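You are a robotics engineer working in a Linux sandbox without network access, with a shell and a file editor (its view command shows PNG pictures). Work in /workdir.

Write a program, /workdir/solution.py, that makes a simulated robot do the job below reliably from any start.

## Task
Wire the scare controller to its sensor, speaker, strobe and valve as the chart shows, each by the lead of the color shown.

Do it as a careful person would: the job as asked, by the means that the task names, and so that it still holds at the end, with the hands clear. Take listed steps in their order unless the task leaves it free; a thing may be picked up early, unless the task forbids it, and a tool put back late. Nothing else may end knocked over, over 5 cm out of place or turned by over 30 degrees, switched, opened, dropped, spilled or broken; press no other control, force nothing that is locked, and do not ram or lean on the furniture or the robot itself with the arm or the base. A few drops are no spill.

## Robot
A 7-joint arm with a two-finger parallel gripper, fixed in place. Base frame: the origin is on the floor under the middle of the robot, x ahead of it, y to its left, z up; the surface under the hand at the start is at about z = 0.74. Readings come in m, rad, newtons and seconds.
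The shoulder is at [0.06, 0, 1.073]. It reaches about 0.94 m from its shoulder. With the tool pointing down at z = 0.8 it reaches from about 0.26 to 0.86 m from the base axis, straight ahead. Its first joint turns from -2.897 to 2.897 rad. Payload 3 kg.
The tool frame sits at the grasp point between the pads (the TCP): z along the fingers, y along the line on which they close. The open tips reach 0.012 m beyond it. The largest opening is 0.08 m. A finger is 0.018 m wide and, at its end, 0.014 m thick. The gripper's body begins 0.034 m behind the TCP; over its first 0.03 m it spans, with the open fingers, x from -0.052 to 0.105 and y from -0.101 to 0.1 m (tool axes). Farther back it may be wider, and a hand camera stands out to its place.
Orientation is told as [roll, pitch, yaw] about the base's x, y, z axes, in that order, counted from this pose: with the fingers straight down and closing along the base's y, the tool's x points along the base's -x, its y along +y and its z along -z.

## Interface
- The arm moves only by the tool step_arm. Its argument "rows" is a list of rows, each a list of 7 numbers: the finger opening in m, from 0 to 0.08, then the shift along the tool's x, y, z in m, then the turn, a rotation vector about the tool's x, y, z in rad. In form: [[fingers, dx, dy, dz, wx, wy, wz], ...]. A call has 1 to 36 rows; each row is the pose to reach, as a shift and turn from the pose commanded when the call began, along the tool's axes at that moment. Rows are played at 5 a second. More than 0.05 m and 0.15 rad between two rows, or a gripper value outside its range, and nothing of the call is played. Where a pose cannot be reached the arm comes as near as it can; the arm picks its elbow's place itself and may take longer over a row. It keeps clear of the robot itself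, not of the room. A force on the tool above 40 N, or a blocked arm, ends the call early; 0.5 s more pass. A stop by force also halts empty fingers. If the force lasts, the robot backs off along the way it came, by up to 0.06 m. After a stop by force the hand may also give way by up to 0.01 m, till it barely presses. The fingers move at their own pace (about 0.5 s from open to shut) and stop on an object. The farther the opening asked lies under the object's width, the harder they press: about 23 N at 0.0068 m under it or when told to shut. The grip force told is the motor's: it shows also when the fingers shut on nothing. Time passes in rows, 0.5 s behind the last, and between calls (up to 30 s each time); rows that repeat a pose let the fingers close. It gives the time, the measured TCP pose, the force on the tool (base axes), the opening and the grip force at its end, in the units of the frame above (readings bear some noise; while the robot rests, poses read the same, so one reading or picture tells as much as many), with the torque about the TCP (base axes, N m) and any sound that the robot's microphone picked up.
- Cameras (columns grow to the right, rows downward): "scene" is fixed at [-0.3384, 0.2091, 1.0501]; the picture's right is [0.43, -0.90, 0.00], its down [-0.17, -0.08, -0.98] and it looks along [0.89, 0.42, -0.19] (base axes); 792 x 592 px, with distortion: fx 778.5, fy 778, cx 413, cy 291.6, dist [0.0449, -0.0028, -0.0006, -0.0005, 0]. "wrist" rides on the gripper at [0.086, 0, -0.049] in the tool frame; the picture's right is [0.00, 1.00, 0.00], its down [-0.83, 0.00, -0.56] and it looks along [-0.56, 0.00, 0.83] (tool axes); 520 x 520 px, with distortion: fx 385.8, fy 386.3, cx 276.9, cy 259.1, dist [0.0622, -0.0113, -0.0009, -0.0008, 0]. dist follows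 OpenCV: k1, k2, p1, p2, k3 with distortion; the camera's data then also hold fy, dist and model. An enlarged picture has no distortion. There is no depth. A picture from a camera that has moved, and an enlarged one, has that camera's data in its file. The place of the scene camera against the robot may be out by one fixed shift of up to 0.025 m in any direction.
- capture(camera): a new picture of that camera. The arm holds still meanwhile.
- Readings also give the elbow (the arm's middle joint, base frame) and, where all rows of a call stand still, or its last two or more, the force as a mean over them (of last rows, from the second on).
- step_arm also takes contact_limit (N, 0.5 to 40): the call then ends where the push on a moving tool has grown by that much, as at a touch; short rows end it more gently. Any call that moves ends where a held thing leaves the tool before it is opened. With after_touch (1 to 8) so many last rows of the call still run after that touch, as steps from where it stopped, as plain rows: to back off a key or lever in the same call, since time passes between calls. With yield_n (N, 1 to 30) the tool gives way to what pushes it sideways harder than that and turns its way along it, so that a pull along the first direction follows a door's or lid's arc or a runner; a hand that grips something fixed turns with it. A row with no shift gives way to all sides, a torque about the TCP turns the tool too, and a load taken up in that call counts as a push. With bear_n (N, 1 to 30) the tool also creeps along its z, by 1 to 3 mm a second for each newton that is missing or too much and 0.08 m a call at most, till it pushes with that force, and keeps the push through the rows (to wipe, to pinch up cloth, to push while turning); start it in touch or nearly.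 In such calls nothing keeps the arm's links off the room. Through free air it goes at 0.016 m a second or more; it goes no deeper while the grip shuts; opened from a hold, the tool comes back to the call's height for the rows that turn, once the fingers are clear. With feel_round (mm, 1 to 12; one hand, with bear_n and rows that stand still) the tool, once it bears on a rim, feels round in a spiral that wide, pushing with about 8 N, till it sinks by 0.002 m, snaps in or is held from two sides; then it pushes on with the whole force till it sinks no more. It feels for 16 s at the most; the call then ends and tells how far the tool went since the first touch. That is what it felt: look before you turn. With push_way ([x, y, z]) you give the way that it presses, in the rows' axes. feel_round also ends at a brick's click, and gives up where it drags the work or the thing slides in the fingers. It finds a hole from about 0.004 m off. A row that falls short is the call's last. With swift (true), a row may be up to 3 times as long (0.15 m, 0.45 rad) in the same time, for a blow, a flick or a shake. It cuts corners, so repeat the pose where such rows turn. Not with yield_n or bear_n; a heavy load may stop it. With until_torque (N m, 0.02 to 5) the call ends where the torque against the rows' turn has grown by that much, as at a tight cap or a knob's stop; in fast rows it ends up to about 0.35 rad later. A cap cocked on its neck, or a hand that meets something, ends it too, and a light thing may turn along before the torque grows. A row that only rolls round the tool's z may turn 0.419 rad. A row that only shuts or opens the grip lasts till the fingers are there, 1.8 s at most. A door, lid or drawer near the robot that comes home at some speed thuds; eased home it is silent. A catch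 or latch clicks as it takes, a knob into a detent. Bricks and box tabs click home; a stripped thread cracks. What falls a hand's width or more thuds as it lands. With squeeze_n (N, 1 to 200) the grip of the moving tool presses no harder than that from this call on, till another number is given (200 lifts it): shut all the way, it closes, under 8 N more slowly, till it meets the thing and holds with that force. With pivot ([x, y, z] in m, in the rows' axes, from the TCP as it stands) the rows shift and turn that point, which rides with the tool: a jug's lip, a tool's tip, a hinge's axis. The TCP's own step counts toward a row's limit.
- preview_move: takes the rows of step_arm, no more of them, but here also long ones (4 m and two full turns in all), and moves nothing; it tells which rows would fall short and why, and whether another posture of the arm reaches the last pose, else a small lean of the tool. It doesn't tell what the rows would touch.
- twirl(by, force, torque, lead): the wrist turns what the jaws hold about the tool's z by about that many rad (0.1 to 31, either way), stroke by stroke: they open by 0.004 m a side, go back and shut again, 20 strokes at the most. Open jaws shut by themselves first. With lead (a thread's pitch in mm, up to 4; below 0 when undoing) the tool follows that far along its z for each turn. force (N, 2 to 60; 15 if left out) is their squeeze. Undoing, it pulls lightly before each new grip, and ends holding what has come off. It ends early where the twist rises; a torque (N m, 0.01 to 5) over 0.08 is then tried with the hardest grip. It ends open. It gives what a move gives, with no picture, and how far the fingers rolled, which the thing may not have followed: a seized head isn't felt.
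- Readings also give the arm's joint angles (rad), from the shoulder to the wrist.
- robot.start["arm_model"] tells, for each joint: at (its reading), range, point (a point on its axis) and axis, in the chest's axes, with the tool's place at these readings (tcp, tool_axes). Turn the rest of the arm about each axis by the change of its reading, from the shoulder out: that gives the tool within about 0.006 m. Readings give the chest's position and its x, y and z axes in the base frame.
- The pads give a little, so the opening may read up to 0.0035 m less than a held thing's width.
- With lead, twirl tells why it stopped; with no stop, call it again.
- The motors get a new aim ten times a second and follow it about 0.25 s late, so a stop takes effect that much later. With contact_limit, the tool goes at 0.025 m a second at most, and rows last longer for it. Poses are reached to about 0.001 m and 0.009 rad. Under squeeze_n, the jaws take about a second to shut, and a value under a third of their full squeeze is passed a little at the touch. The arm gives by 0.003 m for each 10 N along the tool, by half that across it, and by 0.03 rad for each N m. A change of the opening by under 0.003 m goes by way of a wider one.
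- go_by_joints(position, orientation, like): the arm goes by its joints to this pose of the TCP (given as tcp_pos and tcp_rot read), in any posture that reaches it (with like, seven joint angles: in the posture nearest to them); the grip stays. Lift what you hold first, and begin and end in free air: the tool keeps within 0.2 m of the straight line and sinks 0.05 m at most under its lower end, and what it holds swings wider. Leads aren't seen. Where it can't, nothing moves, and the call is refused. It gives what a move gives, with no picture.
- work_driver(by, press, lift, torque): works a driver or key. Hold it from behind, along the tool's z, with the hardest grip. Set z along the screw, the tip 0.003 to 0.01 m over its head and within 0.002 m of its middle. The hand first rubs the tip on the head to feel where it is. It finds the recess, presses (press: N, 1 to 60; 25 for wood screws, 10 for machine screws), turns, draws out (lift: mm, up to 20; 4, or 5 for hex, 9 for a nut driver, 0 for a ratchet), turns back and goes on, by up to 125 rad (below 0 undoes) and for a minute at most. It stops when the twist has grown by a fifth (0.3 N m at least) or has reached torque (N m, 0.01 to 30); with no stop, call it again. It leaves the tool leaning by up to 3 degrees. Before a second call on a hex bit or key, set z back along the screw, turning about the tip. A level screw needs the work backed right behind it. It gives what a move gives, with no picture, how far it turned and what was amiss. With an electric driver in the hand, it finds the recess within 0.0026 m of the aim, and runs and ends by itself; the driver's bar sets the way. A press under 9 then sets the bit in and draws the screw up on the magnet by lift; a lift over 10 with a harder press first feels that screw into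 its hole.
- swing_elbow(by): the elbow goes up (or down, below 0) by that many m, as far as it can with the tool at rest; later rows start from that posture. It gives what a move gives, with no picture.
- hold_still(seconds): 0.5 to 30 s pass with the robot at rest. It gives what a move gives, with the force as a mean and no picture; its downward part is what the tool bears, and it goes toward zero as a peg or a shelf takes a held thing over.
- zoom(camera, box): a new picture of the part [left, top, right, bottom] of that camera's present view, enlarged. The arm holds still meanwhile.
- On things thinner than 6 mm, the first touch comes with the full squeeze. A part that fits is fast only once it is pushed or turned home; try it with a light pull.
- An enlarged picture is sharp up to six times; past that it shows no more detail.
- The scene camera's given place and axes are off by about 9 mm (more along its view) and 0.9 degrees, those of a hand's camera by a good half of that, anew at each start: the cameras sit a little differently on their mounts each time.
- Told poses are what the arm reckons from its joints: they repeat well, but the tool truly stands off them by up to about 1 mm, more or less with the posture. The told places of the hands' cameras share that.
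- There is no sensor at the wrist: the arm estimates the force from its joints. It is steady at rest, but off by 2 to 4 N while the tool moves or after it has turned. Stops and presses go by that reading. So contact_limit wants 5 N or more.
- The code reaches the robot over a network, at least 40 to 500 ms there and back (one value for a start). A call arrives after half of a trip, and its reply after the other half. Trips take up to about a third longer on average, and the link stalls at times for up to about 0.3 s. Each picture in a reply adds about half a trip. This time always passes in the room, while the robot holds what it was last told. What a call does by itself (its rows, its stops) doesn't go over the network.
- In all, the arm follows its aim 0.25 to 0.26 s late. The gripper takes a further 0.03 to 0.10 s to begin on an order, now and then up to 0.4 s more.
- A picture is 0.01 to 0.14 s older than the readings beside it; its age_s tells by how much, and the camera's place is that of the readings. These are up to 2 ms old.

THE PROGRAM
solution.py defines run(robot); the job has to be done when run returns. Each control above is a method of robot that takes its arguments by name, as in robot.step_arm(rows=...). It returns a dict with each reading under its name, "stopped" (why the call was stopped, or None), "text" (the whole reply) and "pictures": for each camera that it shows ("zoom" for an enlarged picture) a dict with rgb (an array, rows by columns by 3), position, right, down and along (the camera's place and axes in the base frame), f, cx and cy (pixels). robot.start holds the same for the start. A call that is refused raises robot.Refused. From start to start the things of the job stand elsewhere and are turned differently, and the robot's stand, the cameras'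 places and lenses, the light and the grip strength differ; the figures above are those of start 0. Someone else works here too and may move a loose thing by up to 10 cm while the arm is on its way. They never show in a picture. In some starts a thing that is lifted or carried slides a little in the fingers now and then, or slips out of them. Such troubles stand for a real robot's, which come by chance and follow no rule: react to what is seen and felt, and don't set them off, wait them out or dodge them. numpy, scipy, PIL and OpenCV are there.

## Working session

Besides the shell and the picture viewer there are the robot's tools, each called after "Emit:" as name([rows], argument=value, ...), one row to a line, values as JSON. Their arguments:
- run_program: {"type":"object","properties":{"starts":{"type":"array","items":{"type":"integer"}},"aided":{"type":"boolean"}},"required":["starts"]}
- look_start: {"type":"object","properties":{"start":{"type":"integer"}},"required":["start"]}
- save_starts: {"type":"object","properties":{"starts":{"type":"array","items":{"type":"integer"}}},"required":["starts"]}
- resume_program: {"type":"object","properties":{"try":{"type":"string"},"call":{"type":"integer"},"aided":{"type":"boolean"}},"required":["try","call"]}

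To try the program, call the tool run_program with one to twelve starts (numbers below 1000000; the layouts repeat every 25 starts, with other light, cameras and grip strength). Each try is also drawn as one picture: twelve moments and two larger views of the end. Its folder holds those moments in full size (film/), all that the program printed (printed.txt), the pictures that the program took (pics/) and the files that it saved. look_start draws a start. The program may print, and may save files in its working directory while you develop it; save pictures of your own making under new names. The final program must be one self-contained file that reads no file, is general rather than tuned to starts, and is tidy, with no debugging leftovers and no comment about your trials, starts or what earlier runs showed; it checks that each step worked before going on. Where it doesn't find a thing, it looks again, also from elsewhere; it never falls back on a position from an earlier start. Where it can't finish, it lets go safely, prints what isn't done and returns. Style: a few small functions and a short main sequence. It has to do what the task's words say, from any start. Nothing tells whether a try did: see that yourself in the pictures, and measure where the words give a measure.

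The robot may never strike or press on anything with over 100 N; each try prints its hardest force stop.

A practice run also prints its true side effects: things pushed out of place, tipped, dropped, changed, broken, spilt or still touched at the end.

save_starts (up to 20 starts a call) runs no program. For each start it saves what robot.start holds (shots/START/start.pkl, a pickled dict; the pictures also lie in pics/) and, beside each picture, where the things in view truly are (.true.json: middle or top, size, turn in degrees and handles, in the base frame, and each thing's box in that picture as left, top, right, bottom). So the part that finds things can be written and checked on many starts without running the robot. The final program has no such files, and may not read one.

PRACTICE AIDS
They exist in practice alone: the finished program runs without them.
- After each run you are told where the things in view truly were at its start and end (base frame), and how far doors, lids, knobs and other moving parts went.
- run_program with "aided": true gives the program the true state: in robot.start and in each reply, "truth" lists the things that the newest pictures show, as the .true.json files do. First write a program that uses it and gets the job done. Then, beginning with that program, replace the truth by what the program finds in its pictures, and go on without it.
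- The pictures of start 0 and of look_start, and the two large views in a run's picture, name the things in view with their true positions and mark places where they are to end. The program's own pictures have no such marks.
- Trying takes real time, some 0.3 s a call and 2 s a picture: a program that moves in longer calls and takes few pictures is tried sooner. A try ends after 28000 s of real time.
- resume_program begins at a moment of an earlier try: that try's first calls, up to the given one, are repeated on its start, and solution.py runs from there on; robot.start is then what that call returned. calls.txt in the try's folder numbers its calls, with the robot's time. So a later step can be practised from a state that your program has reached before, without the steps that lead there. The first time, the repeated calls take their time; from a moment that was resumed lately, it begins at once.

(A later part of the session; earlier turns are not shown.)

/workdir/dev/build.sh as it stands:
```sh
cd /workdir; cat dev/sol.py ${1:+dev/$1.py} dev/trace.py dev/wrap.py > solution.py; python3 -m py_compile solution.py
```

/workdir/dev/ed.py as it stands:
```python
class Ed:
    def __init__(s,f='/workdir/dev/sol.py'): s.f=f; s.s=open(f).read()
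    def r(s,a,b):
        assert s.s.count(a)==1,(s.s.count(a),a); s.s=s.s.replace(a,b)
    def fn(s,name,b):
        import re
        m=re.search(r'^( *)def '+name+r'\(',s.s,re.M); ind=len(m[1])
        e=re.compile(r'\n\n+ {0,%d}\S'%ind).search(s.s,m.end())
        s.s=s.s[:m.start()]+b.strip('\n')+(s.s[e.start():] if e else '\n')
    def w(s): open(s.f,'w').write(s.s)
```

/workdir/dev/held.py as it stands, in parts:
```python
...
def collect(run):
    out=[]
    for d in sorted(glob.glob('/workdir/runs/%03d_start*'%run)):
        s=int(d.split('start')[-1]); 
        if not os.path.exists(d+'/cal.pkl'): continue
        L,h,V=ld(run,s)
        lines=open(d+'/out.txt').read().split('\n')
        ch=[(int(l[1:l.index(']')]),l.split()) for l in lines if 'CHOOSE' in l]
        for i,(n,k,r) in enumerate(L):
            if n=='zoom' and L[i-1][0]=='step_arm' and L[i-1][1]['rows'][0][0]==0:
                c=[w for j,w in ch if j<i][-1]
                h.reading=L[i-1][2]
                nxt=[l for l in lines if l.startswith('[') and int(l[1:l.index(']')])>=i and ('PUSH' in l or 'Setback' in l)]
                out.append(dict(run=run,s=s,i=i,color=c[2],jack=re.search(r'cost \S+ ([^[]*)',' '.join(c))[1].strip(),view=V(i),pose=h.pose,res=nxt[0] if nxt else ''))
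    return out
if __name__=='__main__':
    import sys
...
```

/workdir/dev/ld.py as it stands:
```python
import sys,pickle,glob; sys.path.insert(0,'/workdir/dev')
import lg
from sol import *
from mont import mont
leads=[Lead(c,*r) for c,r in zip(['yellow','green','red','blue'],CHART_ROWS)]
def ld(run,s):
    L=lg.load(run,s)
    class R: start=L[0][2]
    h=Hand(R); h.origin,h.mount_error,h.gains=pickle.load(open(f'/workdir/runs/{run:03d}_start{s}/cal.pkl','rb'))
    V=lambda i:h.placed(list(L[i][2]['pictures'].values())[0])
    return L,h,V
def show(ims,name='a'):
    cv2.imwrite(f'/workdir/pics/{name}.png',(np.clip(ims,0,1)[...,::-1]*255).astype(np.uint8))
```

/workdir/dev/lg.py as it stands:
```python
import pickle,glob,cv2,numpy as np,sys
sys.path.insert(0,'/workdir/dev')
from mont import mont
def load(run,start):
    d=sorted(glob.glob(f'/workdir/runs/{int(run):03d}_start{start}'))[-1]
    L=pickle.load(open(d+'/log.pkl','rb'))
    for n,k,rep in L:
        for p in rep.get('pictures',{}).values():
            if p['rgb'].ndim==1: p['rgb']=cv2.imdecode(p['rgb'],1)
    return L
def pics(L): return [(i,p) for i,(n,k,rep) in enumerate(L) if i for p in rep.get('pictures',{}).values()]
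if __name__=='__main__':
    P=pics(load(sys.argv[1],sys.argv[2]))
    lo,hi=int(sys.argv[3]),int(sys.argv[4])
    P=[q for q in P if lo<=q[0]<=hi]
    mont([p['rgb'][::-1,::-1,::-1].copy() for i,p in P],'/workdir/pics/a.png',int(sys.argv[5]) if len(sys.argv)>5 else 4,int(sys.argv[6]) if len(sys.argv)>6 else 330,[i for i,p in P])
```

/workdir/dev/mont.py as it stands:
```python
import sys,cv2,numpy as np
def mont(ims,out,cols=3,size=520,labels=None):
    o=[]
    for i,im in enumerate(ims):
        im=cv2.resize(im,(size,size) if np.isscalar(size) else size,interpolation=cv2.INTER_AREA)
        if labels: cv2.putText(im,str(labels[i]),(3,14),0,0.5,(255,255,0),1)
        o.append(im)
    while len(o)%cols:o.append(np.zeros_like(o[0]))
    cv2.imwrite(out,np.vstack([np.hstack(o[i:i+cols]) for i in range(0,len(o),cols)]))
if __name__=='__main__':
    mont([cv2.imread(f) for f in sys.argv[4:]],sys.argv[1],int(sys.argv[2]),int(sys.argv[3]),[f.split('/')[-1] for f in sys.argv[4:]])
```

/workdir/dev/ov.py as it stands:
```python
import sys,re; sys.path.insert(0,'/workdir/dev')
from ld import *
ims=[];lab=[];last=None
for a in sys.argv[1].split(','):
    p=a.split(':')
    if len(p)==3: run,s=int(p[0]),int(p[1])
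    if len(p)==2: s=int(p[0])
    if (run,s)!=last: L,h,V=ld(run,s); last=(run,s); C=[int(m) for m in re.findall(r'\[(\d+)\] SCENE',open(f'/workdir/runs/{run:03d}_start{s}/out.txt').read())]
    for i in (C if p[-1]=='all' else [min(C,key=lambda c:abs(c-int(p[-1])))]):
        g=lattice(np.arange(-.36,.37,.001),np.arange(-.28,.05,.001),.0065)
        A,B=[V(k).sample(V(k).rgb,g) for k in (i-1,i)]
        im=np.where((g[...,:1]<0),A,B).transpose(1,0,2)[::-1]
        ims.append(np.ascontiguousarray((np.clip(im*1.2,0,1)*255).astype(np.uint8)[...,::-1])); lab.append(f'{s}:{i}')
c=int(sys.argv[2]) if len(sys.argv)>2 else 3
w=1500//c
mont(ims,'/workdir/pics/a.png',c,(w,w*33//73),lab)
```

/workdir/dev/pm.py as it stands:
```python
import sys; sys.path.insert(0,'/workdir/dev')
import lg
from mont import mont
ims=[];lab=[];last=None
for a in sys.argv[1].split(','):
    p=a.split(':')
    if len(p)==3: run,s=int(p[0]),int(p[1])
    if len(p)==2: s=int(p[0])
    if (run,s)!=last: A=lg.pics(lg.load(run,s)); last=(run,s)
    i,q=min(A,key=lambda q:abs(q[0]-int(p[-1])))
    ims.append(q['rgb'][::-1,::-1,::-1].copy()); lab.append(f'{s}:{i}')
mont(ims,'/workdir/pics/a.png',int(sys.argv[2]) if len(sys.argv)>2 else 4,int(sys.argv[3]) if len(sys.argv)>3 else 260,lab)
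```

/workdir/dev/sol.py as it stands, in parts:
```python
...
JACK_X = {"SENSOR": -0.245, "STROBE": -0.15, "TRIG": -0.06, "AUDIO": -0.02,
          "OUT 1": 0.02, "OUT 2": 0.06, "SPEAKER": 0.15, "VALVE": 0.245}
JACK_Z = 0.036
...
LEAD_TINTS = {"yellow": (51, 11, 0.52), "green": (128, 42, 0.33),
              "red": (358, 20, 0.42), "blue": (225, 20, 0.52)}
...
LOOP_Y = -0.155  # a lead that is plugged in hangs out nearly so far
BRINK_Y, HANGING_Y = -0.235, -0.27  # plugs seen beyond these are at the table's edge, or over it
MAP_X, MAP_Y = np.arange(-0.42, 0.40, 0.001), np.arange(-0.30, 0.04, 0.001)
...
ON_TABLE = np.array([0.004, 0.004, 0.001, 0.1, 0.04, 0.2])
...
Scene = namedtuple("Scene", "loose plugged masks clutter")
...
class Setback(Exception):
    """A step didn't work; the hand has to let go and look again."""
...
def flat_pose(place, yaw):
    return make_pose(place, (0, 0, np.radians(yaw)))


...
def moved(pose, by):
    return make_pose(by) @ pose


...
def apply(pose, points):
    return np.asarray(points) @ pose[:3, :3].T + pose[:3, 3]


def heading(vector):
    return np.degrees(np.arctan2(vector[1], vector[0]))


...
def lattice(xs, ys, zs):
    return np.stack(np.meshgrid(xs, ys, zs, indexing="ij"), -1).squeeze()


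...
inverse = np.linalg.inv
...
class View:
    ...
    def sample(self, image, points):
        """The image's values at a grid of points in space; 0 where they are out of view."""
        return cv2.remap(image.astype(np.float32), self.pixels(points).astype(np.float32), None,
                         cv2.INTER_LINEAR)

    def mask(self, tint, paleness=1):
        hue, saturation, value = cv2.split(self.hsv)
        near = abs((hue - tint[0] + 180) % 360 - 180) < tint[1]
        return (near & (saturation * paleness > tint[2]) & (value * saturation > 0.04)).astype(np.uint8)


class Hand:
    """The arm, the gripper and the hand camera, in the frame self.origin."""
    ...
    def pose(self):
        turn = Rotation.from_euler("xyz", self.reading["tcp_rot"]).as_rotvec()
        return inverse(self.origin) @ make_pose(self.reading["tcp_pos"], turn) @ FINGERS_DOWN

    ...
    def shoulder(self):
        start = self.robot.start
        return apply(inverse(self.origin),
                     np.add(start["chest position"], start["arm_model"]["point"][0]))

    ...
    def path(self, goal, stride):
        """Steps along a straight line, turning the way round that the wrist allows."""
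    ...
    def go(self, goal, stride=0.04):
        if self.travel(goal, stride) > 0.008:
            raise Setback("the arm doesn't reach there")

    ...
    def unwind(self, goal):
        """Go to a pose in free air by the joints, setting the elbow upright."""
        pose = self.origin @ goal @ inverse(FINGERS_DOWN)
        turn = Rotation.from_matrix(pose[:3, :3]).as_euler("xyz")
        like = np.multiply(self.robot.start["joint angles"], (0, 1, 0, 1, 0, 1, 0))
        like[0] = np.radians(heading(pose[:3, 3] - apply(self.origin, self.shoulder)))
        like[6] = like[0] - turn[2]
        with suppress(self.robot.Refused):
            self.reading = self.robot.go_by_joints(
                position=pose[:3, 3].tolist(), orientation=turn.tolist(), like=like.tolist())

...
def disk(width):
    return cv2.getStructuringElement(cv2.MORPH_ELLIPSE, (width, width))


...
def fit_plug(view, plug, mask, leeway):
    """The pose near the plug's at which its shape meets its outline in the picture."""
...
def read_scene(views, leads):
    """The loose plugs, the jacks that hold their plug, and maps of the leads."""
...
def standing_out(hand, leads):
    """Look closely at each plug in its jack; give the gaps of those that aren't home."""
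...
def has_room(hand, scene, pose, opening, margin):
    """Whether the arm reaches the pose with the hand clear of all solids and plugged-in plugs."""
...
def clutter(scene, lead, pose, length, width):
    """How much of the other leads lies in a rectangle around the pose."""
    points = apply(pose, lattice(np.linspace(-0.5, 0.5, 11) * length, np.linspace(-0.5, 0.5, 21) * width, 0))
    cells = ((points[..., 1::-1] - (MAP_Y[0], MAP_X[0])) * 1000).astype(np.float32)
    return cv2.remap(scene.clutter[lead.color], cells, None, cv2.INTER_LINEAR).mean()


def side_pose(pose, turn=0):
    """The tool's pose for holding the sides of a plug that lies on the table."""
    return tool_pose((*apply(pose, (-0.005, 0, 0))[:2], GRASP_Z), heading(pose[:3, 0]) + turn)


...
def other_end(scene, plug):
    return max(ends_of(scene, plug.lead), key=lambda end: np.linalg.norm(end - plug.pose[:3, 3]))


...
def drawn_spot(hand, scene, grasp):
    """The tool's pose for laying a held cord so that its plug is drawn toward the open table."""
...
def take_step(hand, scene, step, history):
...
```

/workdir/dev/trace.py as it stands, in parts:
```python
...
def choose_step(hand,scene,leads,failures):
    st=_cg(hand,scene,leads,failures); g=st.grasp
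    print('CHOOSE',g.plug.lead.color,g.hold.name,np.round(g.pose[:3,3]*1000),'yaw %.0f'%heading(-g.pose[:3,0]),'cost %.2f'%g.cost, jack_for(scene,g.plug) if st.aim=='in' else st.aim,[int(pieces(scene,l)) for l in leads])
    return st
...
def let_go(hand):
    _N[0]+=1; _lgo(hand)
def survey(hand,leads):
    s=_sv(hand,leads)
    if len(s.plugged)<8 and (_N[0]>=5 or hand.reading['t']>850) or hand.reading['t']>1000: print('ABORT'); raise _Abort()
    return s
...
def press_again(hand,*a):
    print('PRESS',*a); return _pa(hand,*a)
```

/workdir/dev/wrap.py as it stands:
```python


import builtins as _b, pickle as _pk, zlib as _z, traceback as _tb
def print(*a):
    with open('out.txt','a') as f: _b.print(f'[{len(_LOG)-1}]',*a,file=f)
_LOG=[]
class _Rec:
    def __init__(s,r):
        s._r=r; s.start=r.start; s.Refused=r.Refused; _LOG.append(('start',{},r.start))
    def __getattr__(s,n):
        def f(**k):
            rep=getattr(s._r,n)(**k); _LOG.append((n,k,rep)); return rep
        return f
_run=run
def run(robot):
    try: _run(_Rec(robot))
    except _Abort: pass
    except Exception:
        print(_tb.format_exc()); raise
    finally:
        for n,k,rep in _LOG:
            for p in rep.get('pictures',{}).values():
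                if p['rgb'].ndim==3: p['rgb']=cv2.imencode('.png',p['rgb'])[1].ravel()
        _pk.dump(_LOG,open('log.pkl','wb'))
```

View /workdir/pics/a.png

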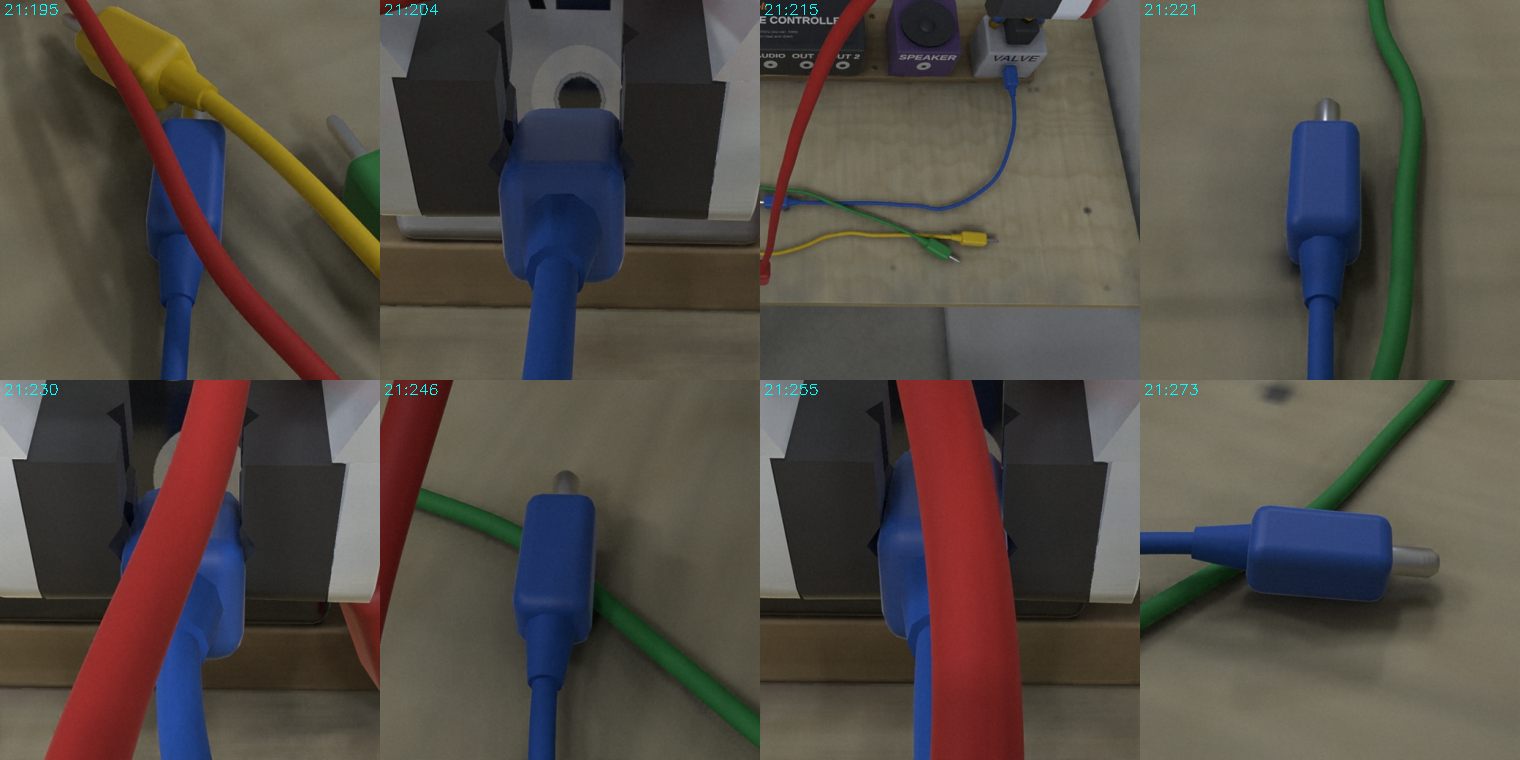

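View /workdir/runs/017_start21/film/08_507s.png

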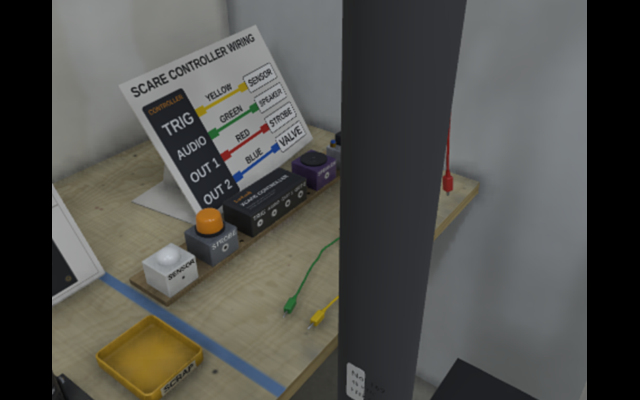

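```bash
cd /workdir/dev && python3 pm.py 17:21:214,215,218,219,239,240,263,264 4 380
```

```text
(no output)
```

View /workdir/pics/a.png

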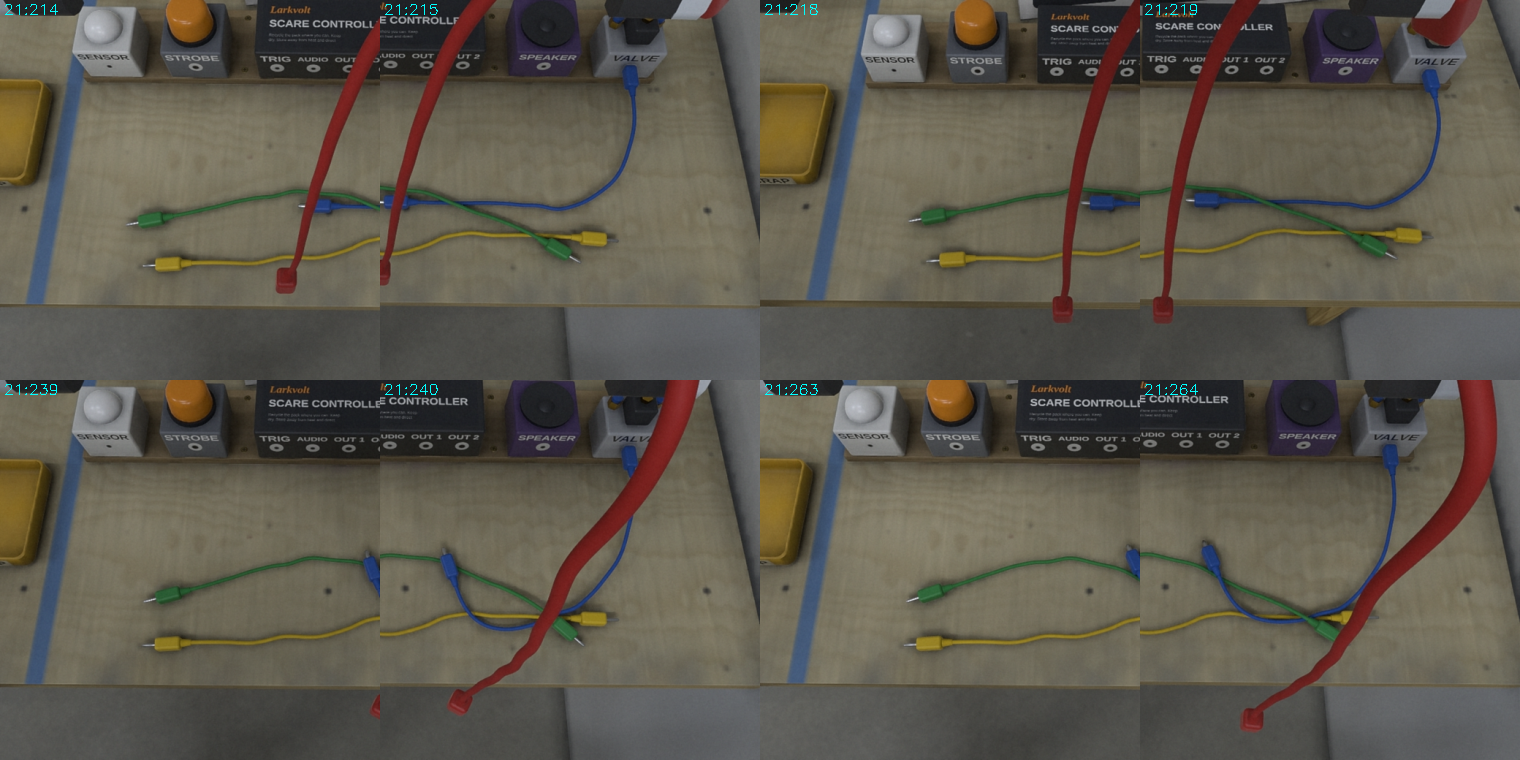

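```bash
cd /workdir/dev && cat > scn.py <<'E'
# cache scenes at each CHOOSE: python3 scn.py RUN...
from ld import *
import re,glob,os,sys
def collect(run):
    out=[]
    for d in sorted(glob.glob('/workdir/runs/%03d_start*'%run)):
        s=int(d.split('start')[-1])
        if not os.path.exists(d+'/cal.pkl'): continue
        L,h,V=ld(run,s); sc=[]
        for l in open(d+'/out.txt'):
            if 'SCENE' in l: sc.append((-(l.count('(')+l.count("':")),int(l[1:l.index(']')])))
            if 'CHOOSE' in l:
                i=min(sc)[1]; c=int(l[1:l.index(']')]); sc=[]
                scene=read_scene([V(i-1),V(i)],leads)
                z=V(c+2) if L[c+2][0]=='zoom' else None
                if z: z.rgb=(np.clip(z.rgb,0,1)*255).astype(np.uint8); z.hsv=None
                out.append(dict(run=run,s=s,i=i,line=l.strip(),loose=scene.loose,plugged=scene.plugged,masks={k:cv2.imencode('.png',(v*255).astype(np.uint8))[1] for k,v in scene.masks.items()},zoom=z,
                   origin=h.origin,start={k:L[0][2][k] for k in ('chest position','arm_model','joint angles')}))
    return out
def get(*runs):
    for run in runs:
        for q in pickle.load(open(f'/workdir/dev/scn{run}.pkl','rb')):
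            masks={k:cv2.imdecode(v,0).astype(np.float32)/255 for k,v in q['masks'].items()}
            bulk={c:m+2*cv2.morphologyEx(m,cv2.MORPH_OPEN,disk(9)) for c,m in masks.items()}
            q['scene']=Scene(q['loose'],q['plugged'],masks,{c:sum(bulk.values())-bulk[c] for c in bulk})
            class R: start=q['start']
            q['hand']=Hand(R); q['hand'].origin=q['origin']
            v=q['zoom']
            if v: v.rgb=v.rgb.astype(np.float32)/255; v.hsv=cv2.cvtColor(cv2.GaussianBlur(v.rgb,(0,0),.8),cv2.COLOR_RGB2HSV)
            yield q
if __name__=='__main__':
    for run in sys.argv[1:]: pickle.dump(collect(int(run)),open(f'/workdir/dev/scn{int(run)}.pkl','wb'))
E
nproc; (python3 scn.py 13 & python3 scn.py 17 & wait); cat > t1.py <<'E'
from scn import *
n=0
for q in get(13,17):
    w=q['line'].split(); xy=np.array(re.findall(r'-?\d+\.',q['line'].split('[')[2]),float)[:2]/1000
    ps=[p for p in q['loose'] if p.lead.color==w[2]]
    if not ps or not q['zoom']: continue
    p=min(ps,key=lambda p:np.linalg.norm(p.pose[:2,3]-xy)); v=q['zoom']; n+=1
    try: f=fit_plug(v,p,v.mask(LEAD_TINTS[w[2]]),ON_TABLE)
    except Setback: continue
    oth=sum(v.mask(t) for c,t in LEAD_TINTS.items() if c!=w[2])
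    cov=v.sample(oth,apply(f.pose,lattice(np.linspace(-.013,.013,14),np.linspace(-.005,.005,6),.0065))).mean()
    boot=v.sample(oth,apply(f.pose,lattice(np.linspace(-.03,-.013,14),np.linspace(-.002,.002,6),.002))).mean()
    a=clutter(q['scene'],*p,.026,.008); b=clutter(q['scene'],*p,.026,.014)
    if max(cov,boot,a,b)>.03: print(q['run'],q['s'],q['line'][:75].ljust(75),'cov %.2f boot %.2f map %.2f %.2f'%(cov,boot,a,b))
print(n)
E
python3 t1.py
```

```text
2
Still running in the background as job /tmp/bash_jobs.1000/54fae1b1b5a6 (pid 4336).
```

```bash
cat /tmp/bash_jobs.1000/54fae1b1b5a6/std*
```

```text
2
13 0 [270] CHOOSE blue sides [ -45. -133.   16.] yaw 170 cost -0.20 OUT 2 [2, 4, cov 0.00 boot 0.04 map 0.00 0.00
13 11 [76] CHOOSE blue ends [-190.  -64.   22.] yaw 58 cost -1.96 aside [2, 2, 3, cov 0.00 boot 0.08 map 0.00 0.00
13 2 [172] CHOOSE red ends [-216. -195.   22.] yaw 80 cost 0.90 room [3, 2, 1, 1 cov 0.04 boot 0.00 map 0.00 0.02
13 3 [58] CHOOSE green ends [-104.  -31.   22.] yaw 100 cost -2.54 aside [1, 2,  cov 0.02 boot 0.05 map 0.00 0.00
13 3 [77] CHOOSE green ends [127. -53.  22.] yaw 110 cost -2.23 aside [1, 2, 1,  cov 0.02 boot 0.11 map 0.00 0.00
13 3 [95] CHOOSE green ends [ -98. -147.   22.] yaw -108 cost -2.45 aside [2, 2, cov 0.06 boot 0.00 map 0.00 0.00
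13 3 [132] CHOOSE blue sides [ -30. -152.   16.] yaw 160 cost 0.22 OUT 2 [3, 2,  cov 0.00 boot 0.20 map 0.01 0.04
13 3 [187] CHOOSE green sides [ 139. -161.   16.] yaw -50 cost 0.18 SPEAKER [3,  cov 0.00 boot 0.05 map 0.00 0.00
13 7 [171] CHOOSE green ends [ 228. -198.   22.] yaw 80 cost 0.59 room [2, 1, 2, cov 0.14 boot 0.00 map 0.00 0.00
13 8 [194] CHOOSE blue ends [ -19. -189.   22.] yaw -106 cost 0.81 room [1, 1, 1 cov 0.04 boot 0.00 map 0.00 0.00
17 10 [160] CHOOSE red ends [-210. -187.   22.] yaw -90 cost 0.25 room [1, 1, 3,  cov 0.07 boot 0.00 map 0.00 0.00
17 15 [25] CHOOSE green ends [-54. -93.  22.] yaw 100 cost -2.64 aside [2, 1, 1,  cov 0.13 boot 0.10 map 0.00 0.01
17 15 [43] CHOOSE green sides [  55. -104.   16.] yaw 30 cost -3.54 aside [3, 1,  cov 0.00 boot 0.04 map 0.00 0.00
17 15 [143] CHOOSE green ends [-128. -198.   22.] yaw -86 cost 1.60 room [3, 1, 1 cov 0.08 boot 0.04 map 0.00 0.01
17 17 [65] CHOOSE blue sides [ 126. -151.   16.] yaw 10 cost -3.61 aside [1, 1, 1 cov 0.00 boot 0.07 map 0.00 0.00
17 18 [176] CHOOSE red ends [ 118. -195.   22.] yaw 90 cost 0.59 room [2, 2, 1, 1 cov 0.17 boot 0.00 map 0.00 0.00
17 21 [193] CHOOSE blue sides [ 153. -168.   16.] yaw -30 cost 0.94 VALVE [2, 1,  cov 0.28 boot 0.01 map 0.11 0.18
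17 22 [41] CHOOSE yellow ends [139. -95.  22.] yaw 110 cost -2.28 aside [1, 1, 1, cov 0.00 boot 0.10 map 0.00 0.00
17 23 [43] CHOOSE red ends [ 74. -72.  22.] yaw 110 cost -2.33 aside [4, 2, 1, 2] cov 0.02 boot 0.07 map 0.00 0.00
17 23 [114] CHOOSE green ends [ 75. -76.  22.] yaw 110 cost -2.32 aside [3, 1, 3, cov 0.00 boot 0.10 map 0.00 0.00
294
```

```bash
cd /workdir/dev && python3 ov.py $(python3 - <<'E'
import glob
o=[]
for run in (13,17):
  for d in sorted(glob.glob('/workdir/runs/%03d_start*'%run)):
    for l in open(d+'/out.txt'):
        if 'CHOOSE' in l and 'aside' not in l and 'room' not in l: o.append('%d:%s:%s'%(run,d.split('start')[-1],l[1:l.index(']')])); break
print(','.join(o))
E
) 4
```

```text
(no output)
```

View /workdir/pics/a.png

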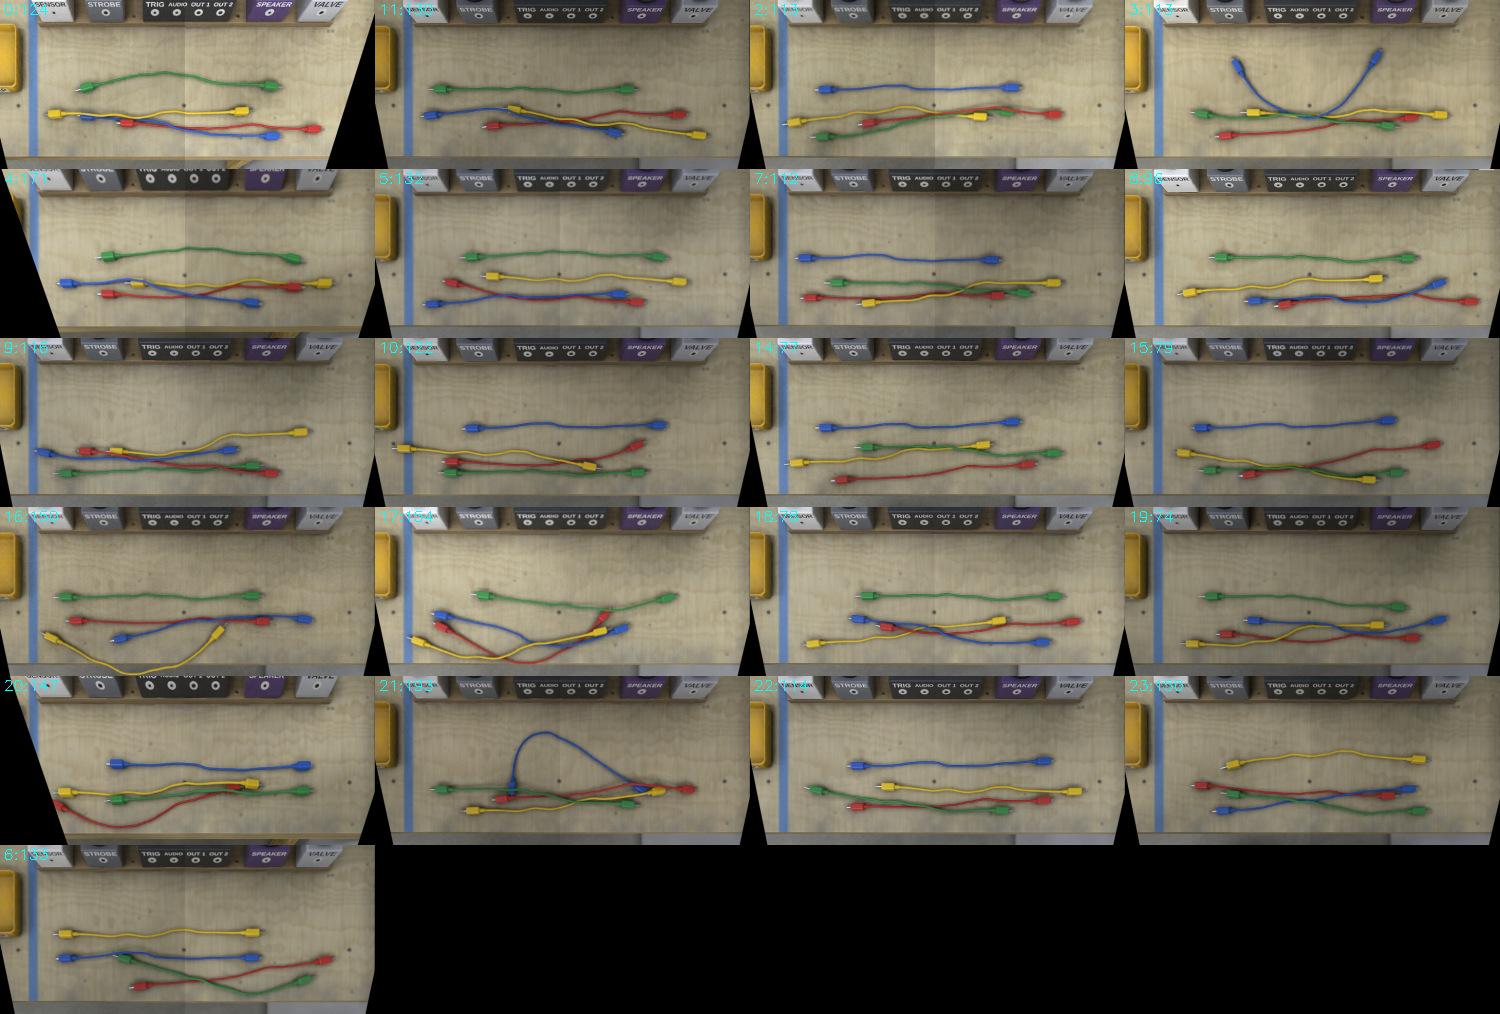

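```bash
cd /workdir/dev && python3 - <<'E'
from ed import *
e=Ed()
e.fn('clutter','''
def clutter(scene, lead, pose, length, width):
    """How much of the other leads lies in a rectangle around the pose; plugs count threefold."""
    points = apply(pose, UNIT_SQUARE * (length, width, 0))
    cells = ((points[..., 1::-1] - (MAP_Y[0], MAP_X[0])) * 1000).astype(np.float32)
    return cv2.remap(scene.clutter[lead.color], cells, None, cv2.INTER_LINEAR).mean()
''')
e.r('''FINGERS_DOWN =''','''UNIT_SQUARE = lattice(np.linspace(-0.5, 0.5, 31), np.linspace(-0.5, 0.5, 21), 0)
FINGERS_DOWN =''')
e.fn('rated','''
def rated(hand, scene, grasps, margin):
    """The grasps that have room; dearer where it is tight, or other leads lie in the way."""
    for grasp in grasps:
        if has_room(hand, scene, grasp.pose, grasp.hold.opening, margin):
            tight = not has_room(hand, scene, grasp.pose, grasp.hold.opening, 0.0025)
            under = clutter(scene, grasp.plug.lead, grasp.pose, 0.024, grasp.hold.opening + 0.03)
            on_plug = clutter(scene, *grasp.plug, 0.026, 0.014)
            extra = 60 * under if grasp.hold == CORD else 4 * under + 40 * max(on_plug - 0.02, 0)
            yield grasp._replace(cost=grasp.cost + extra + 0.5 * tight)
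''')
e.fn('free_spot','''
def spot_cost(scene, plug, spot, aside):
    """How bad a place is for a plug: crowded, far off, with its cord bent or across other leads."""
    place, anchor = spot[:3, 3], other_end(scene, plug)
    side, length = np.sign(plug.pose[0, 3] - anchor[0]), np.linalg.norm(place - anchor)
    cost = (10 * clutter(scene, plug.lead, spot, 0.06, 0.06) + 3 * clutter(scene, plug.lead, spot, 0.04, 0.016)
            + 2 * np.linalg.norm(place - plug.pose[:3, 3]) - 2 * spot[:3, 0] @ (place - anchor) / length)
    if anchor[2] == JACK_Z:
        return cost + 10 * abs(length - min(np.linalg.norm(plug.pose[:3, 3] - anchor), 0.27))
    cost += 10 * (max(0.375 - length, 0) + max(0.14 - side * place[0], 0))
    if anchor[1] < LOOP_Y:  # dragged along, the other plug would push the leads beside it
        cost += 12 * max(length - 0.375, 0)
    else:
        anchor = place - (side * 0.36, 0, 0)
    lane = flat_pose((place + anchor) / 2, heading(place - anchor))
    return cost + 10 * clutter(scene, plug.lead, lane, length, 0.02) + 15 * aside * place[1]


def free_spot(hand, scene, grasp, aside):
    """The tool's pose for laying a held plug in the best place where its sides can be taken."""
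    plug = grasp.plug
    lying = flat_pose(plug.pose[:3, 3], heading(plug.pose[:3, 0]))
    spots = [flat_pose((x, y, lying[2, 3]), yaw) for x, y, yaw in product(
        np.arange(-0.27, 0.28, 0.02), np.arange(-0.22, LOOP_Y - 0.01 if aside else -0.115, 0.01),
        range(0, 181, 20))]
    for spot in sorted(spots, key=lambda spot: spot_cost(scene, plug, spot, aside)):
        pose = spot @ inverse(lying) @ grasp.pose
        if has_room(hand, scene, pose, grasp.hold.opening, 0.008) and all(
                has_room(hand, scene, side_pose(spot, turn), SIDES.opening, 0.015) for turn in (-15, 15)):
            return pose
    raise Setback(f"there is no free spot for the {plug.lead.color} plug")
''')
e.r('''    length, goal = (0.14, (0, -0.1)) if plug[1] < BRINK_Y else (0.07, (0, -0.2))
''','''    length, goal = 0.14 if plug[1] < BRINK_Y else 0.07, (0, -0.1 if plug[1] < LOOP_Y else -0.17)
''')
e.r('hand.go(moved(pose, (0, 0, 0.026)), 0.02)','hand.go(moved(pose, (0, -0.004, 0.026)), 0.02)')
e.fn('wire','''
def wire(hand, leads):
    """Look and do one step, over and over; give the jacks whose plug isn't home in the end."""
    history = Counter()
    for _ in range(60):
        try:
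            scene = survey(hand, leads)
            if scene.plugged != JACK_X.keys():
                take_step(hand, scene, choose_step(hand, scene, leads, history), history)
                continue
            gaps = standing_out(hand, leads)
            if all(history[jack] >= 2 for jack in gaps):
                return sorted(gaps)
            for jack, gap in gaps.items():
                history[jack] += 1
                press_again(hand, jack, gap)
        except Setback as setback:
            print("Setback:", setback)
            let_go(hand)
            history["setbacks in a row"] += 1
            if history["setbacks in a row"] == 10:
                break
    return sorted(JACK_X.keys() - survey(hand, leads).plugged)
''')
e.r('history[lead, hold] = history[lead, SIDES] = 0','history[lead, hold] = history[lead, SIDES] = history["setbacks in a row"] = 0')
e.r('if gap > 0.001}','if gap > 0.0012}')
e.w()
t=Ed('/workdir/dev/trace.py')
t.r("_N[0]>=5 or hand.reading['t']>850) or hand.reading['t']>1000","_N[0]>=8 or hand.reading['t']>1200) or hand.reading['t']>1400")
t.w()
E
cat > t1.py <<'E'
from scn import *
import time
ims=[];lab=[]
for q in get(17):
    if 'aside' not in q['line'] and not (q['s']==21 and q['i']==193): continue
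    if q['s'] not in (16,17,20,21,23): continue
    t=time.time(); st=choose_step(q['hand'],q['scene'],leads,Counter()); g=st.grasp
    sp=drawn_spot(q['hand'],q['scene'],g) if g.hold==CORD else free_spot(q['hand'],q['scene'],g,st.aim=='aside')
    im=np.full((len(MAP_X),len(MAP_Y),3),200,np.uint8)
    for c,col in dict(yellow=(0,200,230),green=(0,160,0),red=(0,0,220),blue=(220,60,0)).items(): im[q['scene'].masks[c]>.5]=col
    im=np.ascontiguousarray(im.transpose(1,0,2)[::-1])
    P=lambda p:(int((p[0]-MAP_X[0])*1000),int((MAP_Y[-1]-p[1])*1000))
    cv2.arrowedLine(im,P(g.pose[:3,3]),P(sp[:3,3]),(0,0,0),2)
    ims.append(im); lab.append('%d:%d %s %s %.1fs'%(q['s'],q['i'],st.aim,g.hold.name,time.time()-t))
mont(ims,'/workdir/pics/a.png',4,(380,158),lab)
E
python3 t1.py
```

```text
(no output)
```

View /workdir/pics/a.png

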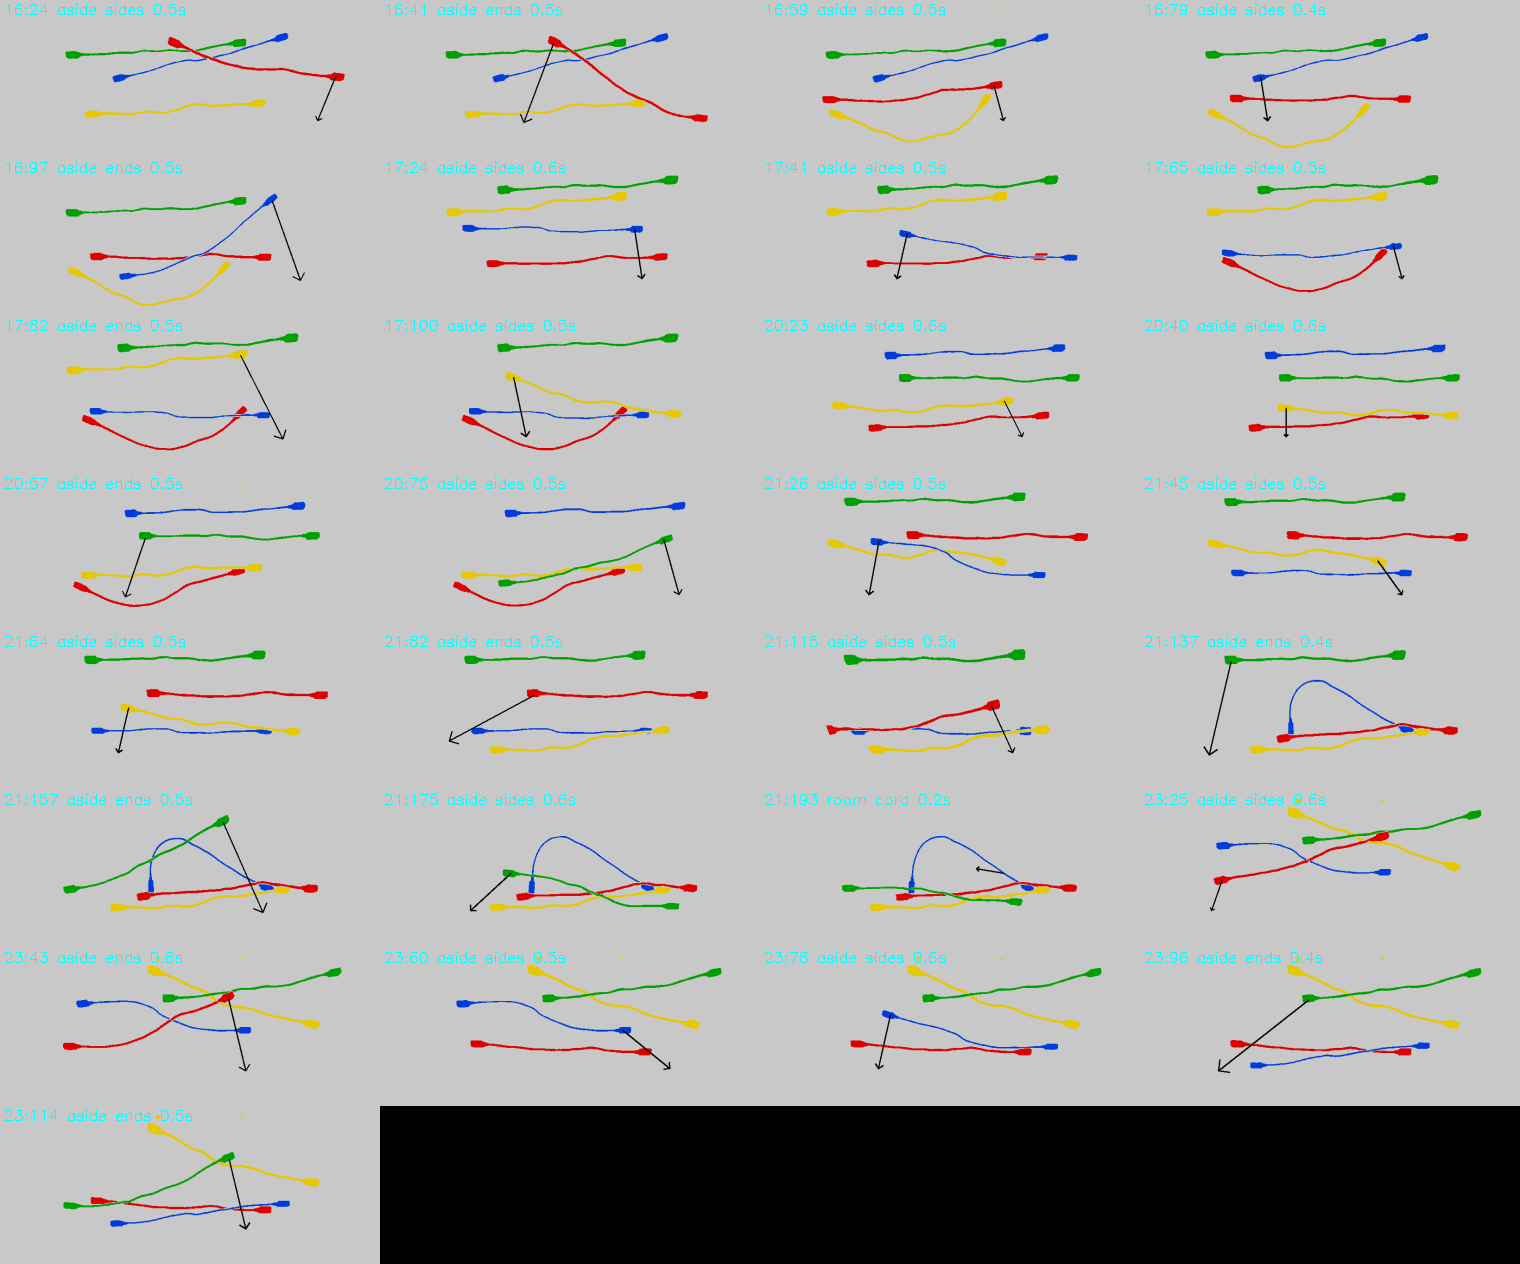

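```bash
cd /workdir/dev && cp sol.py sol_v4.py && sh build.sh
```

```text
(no output)
```

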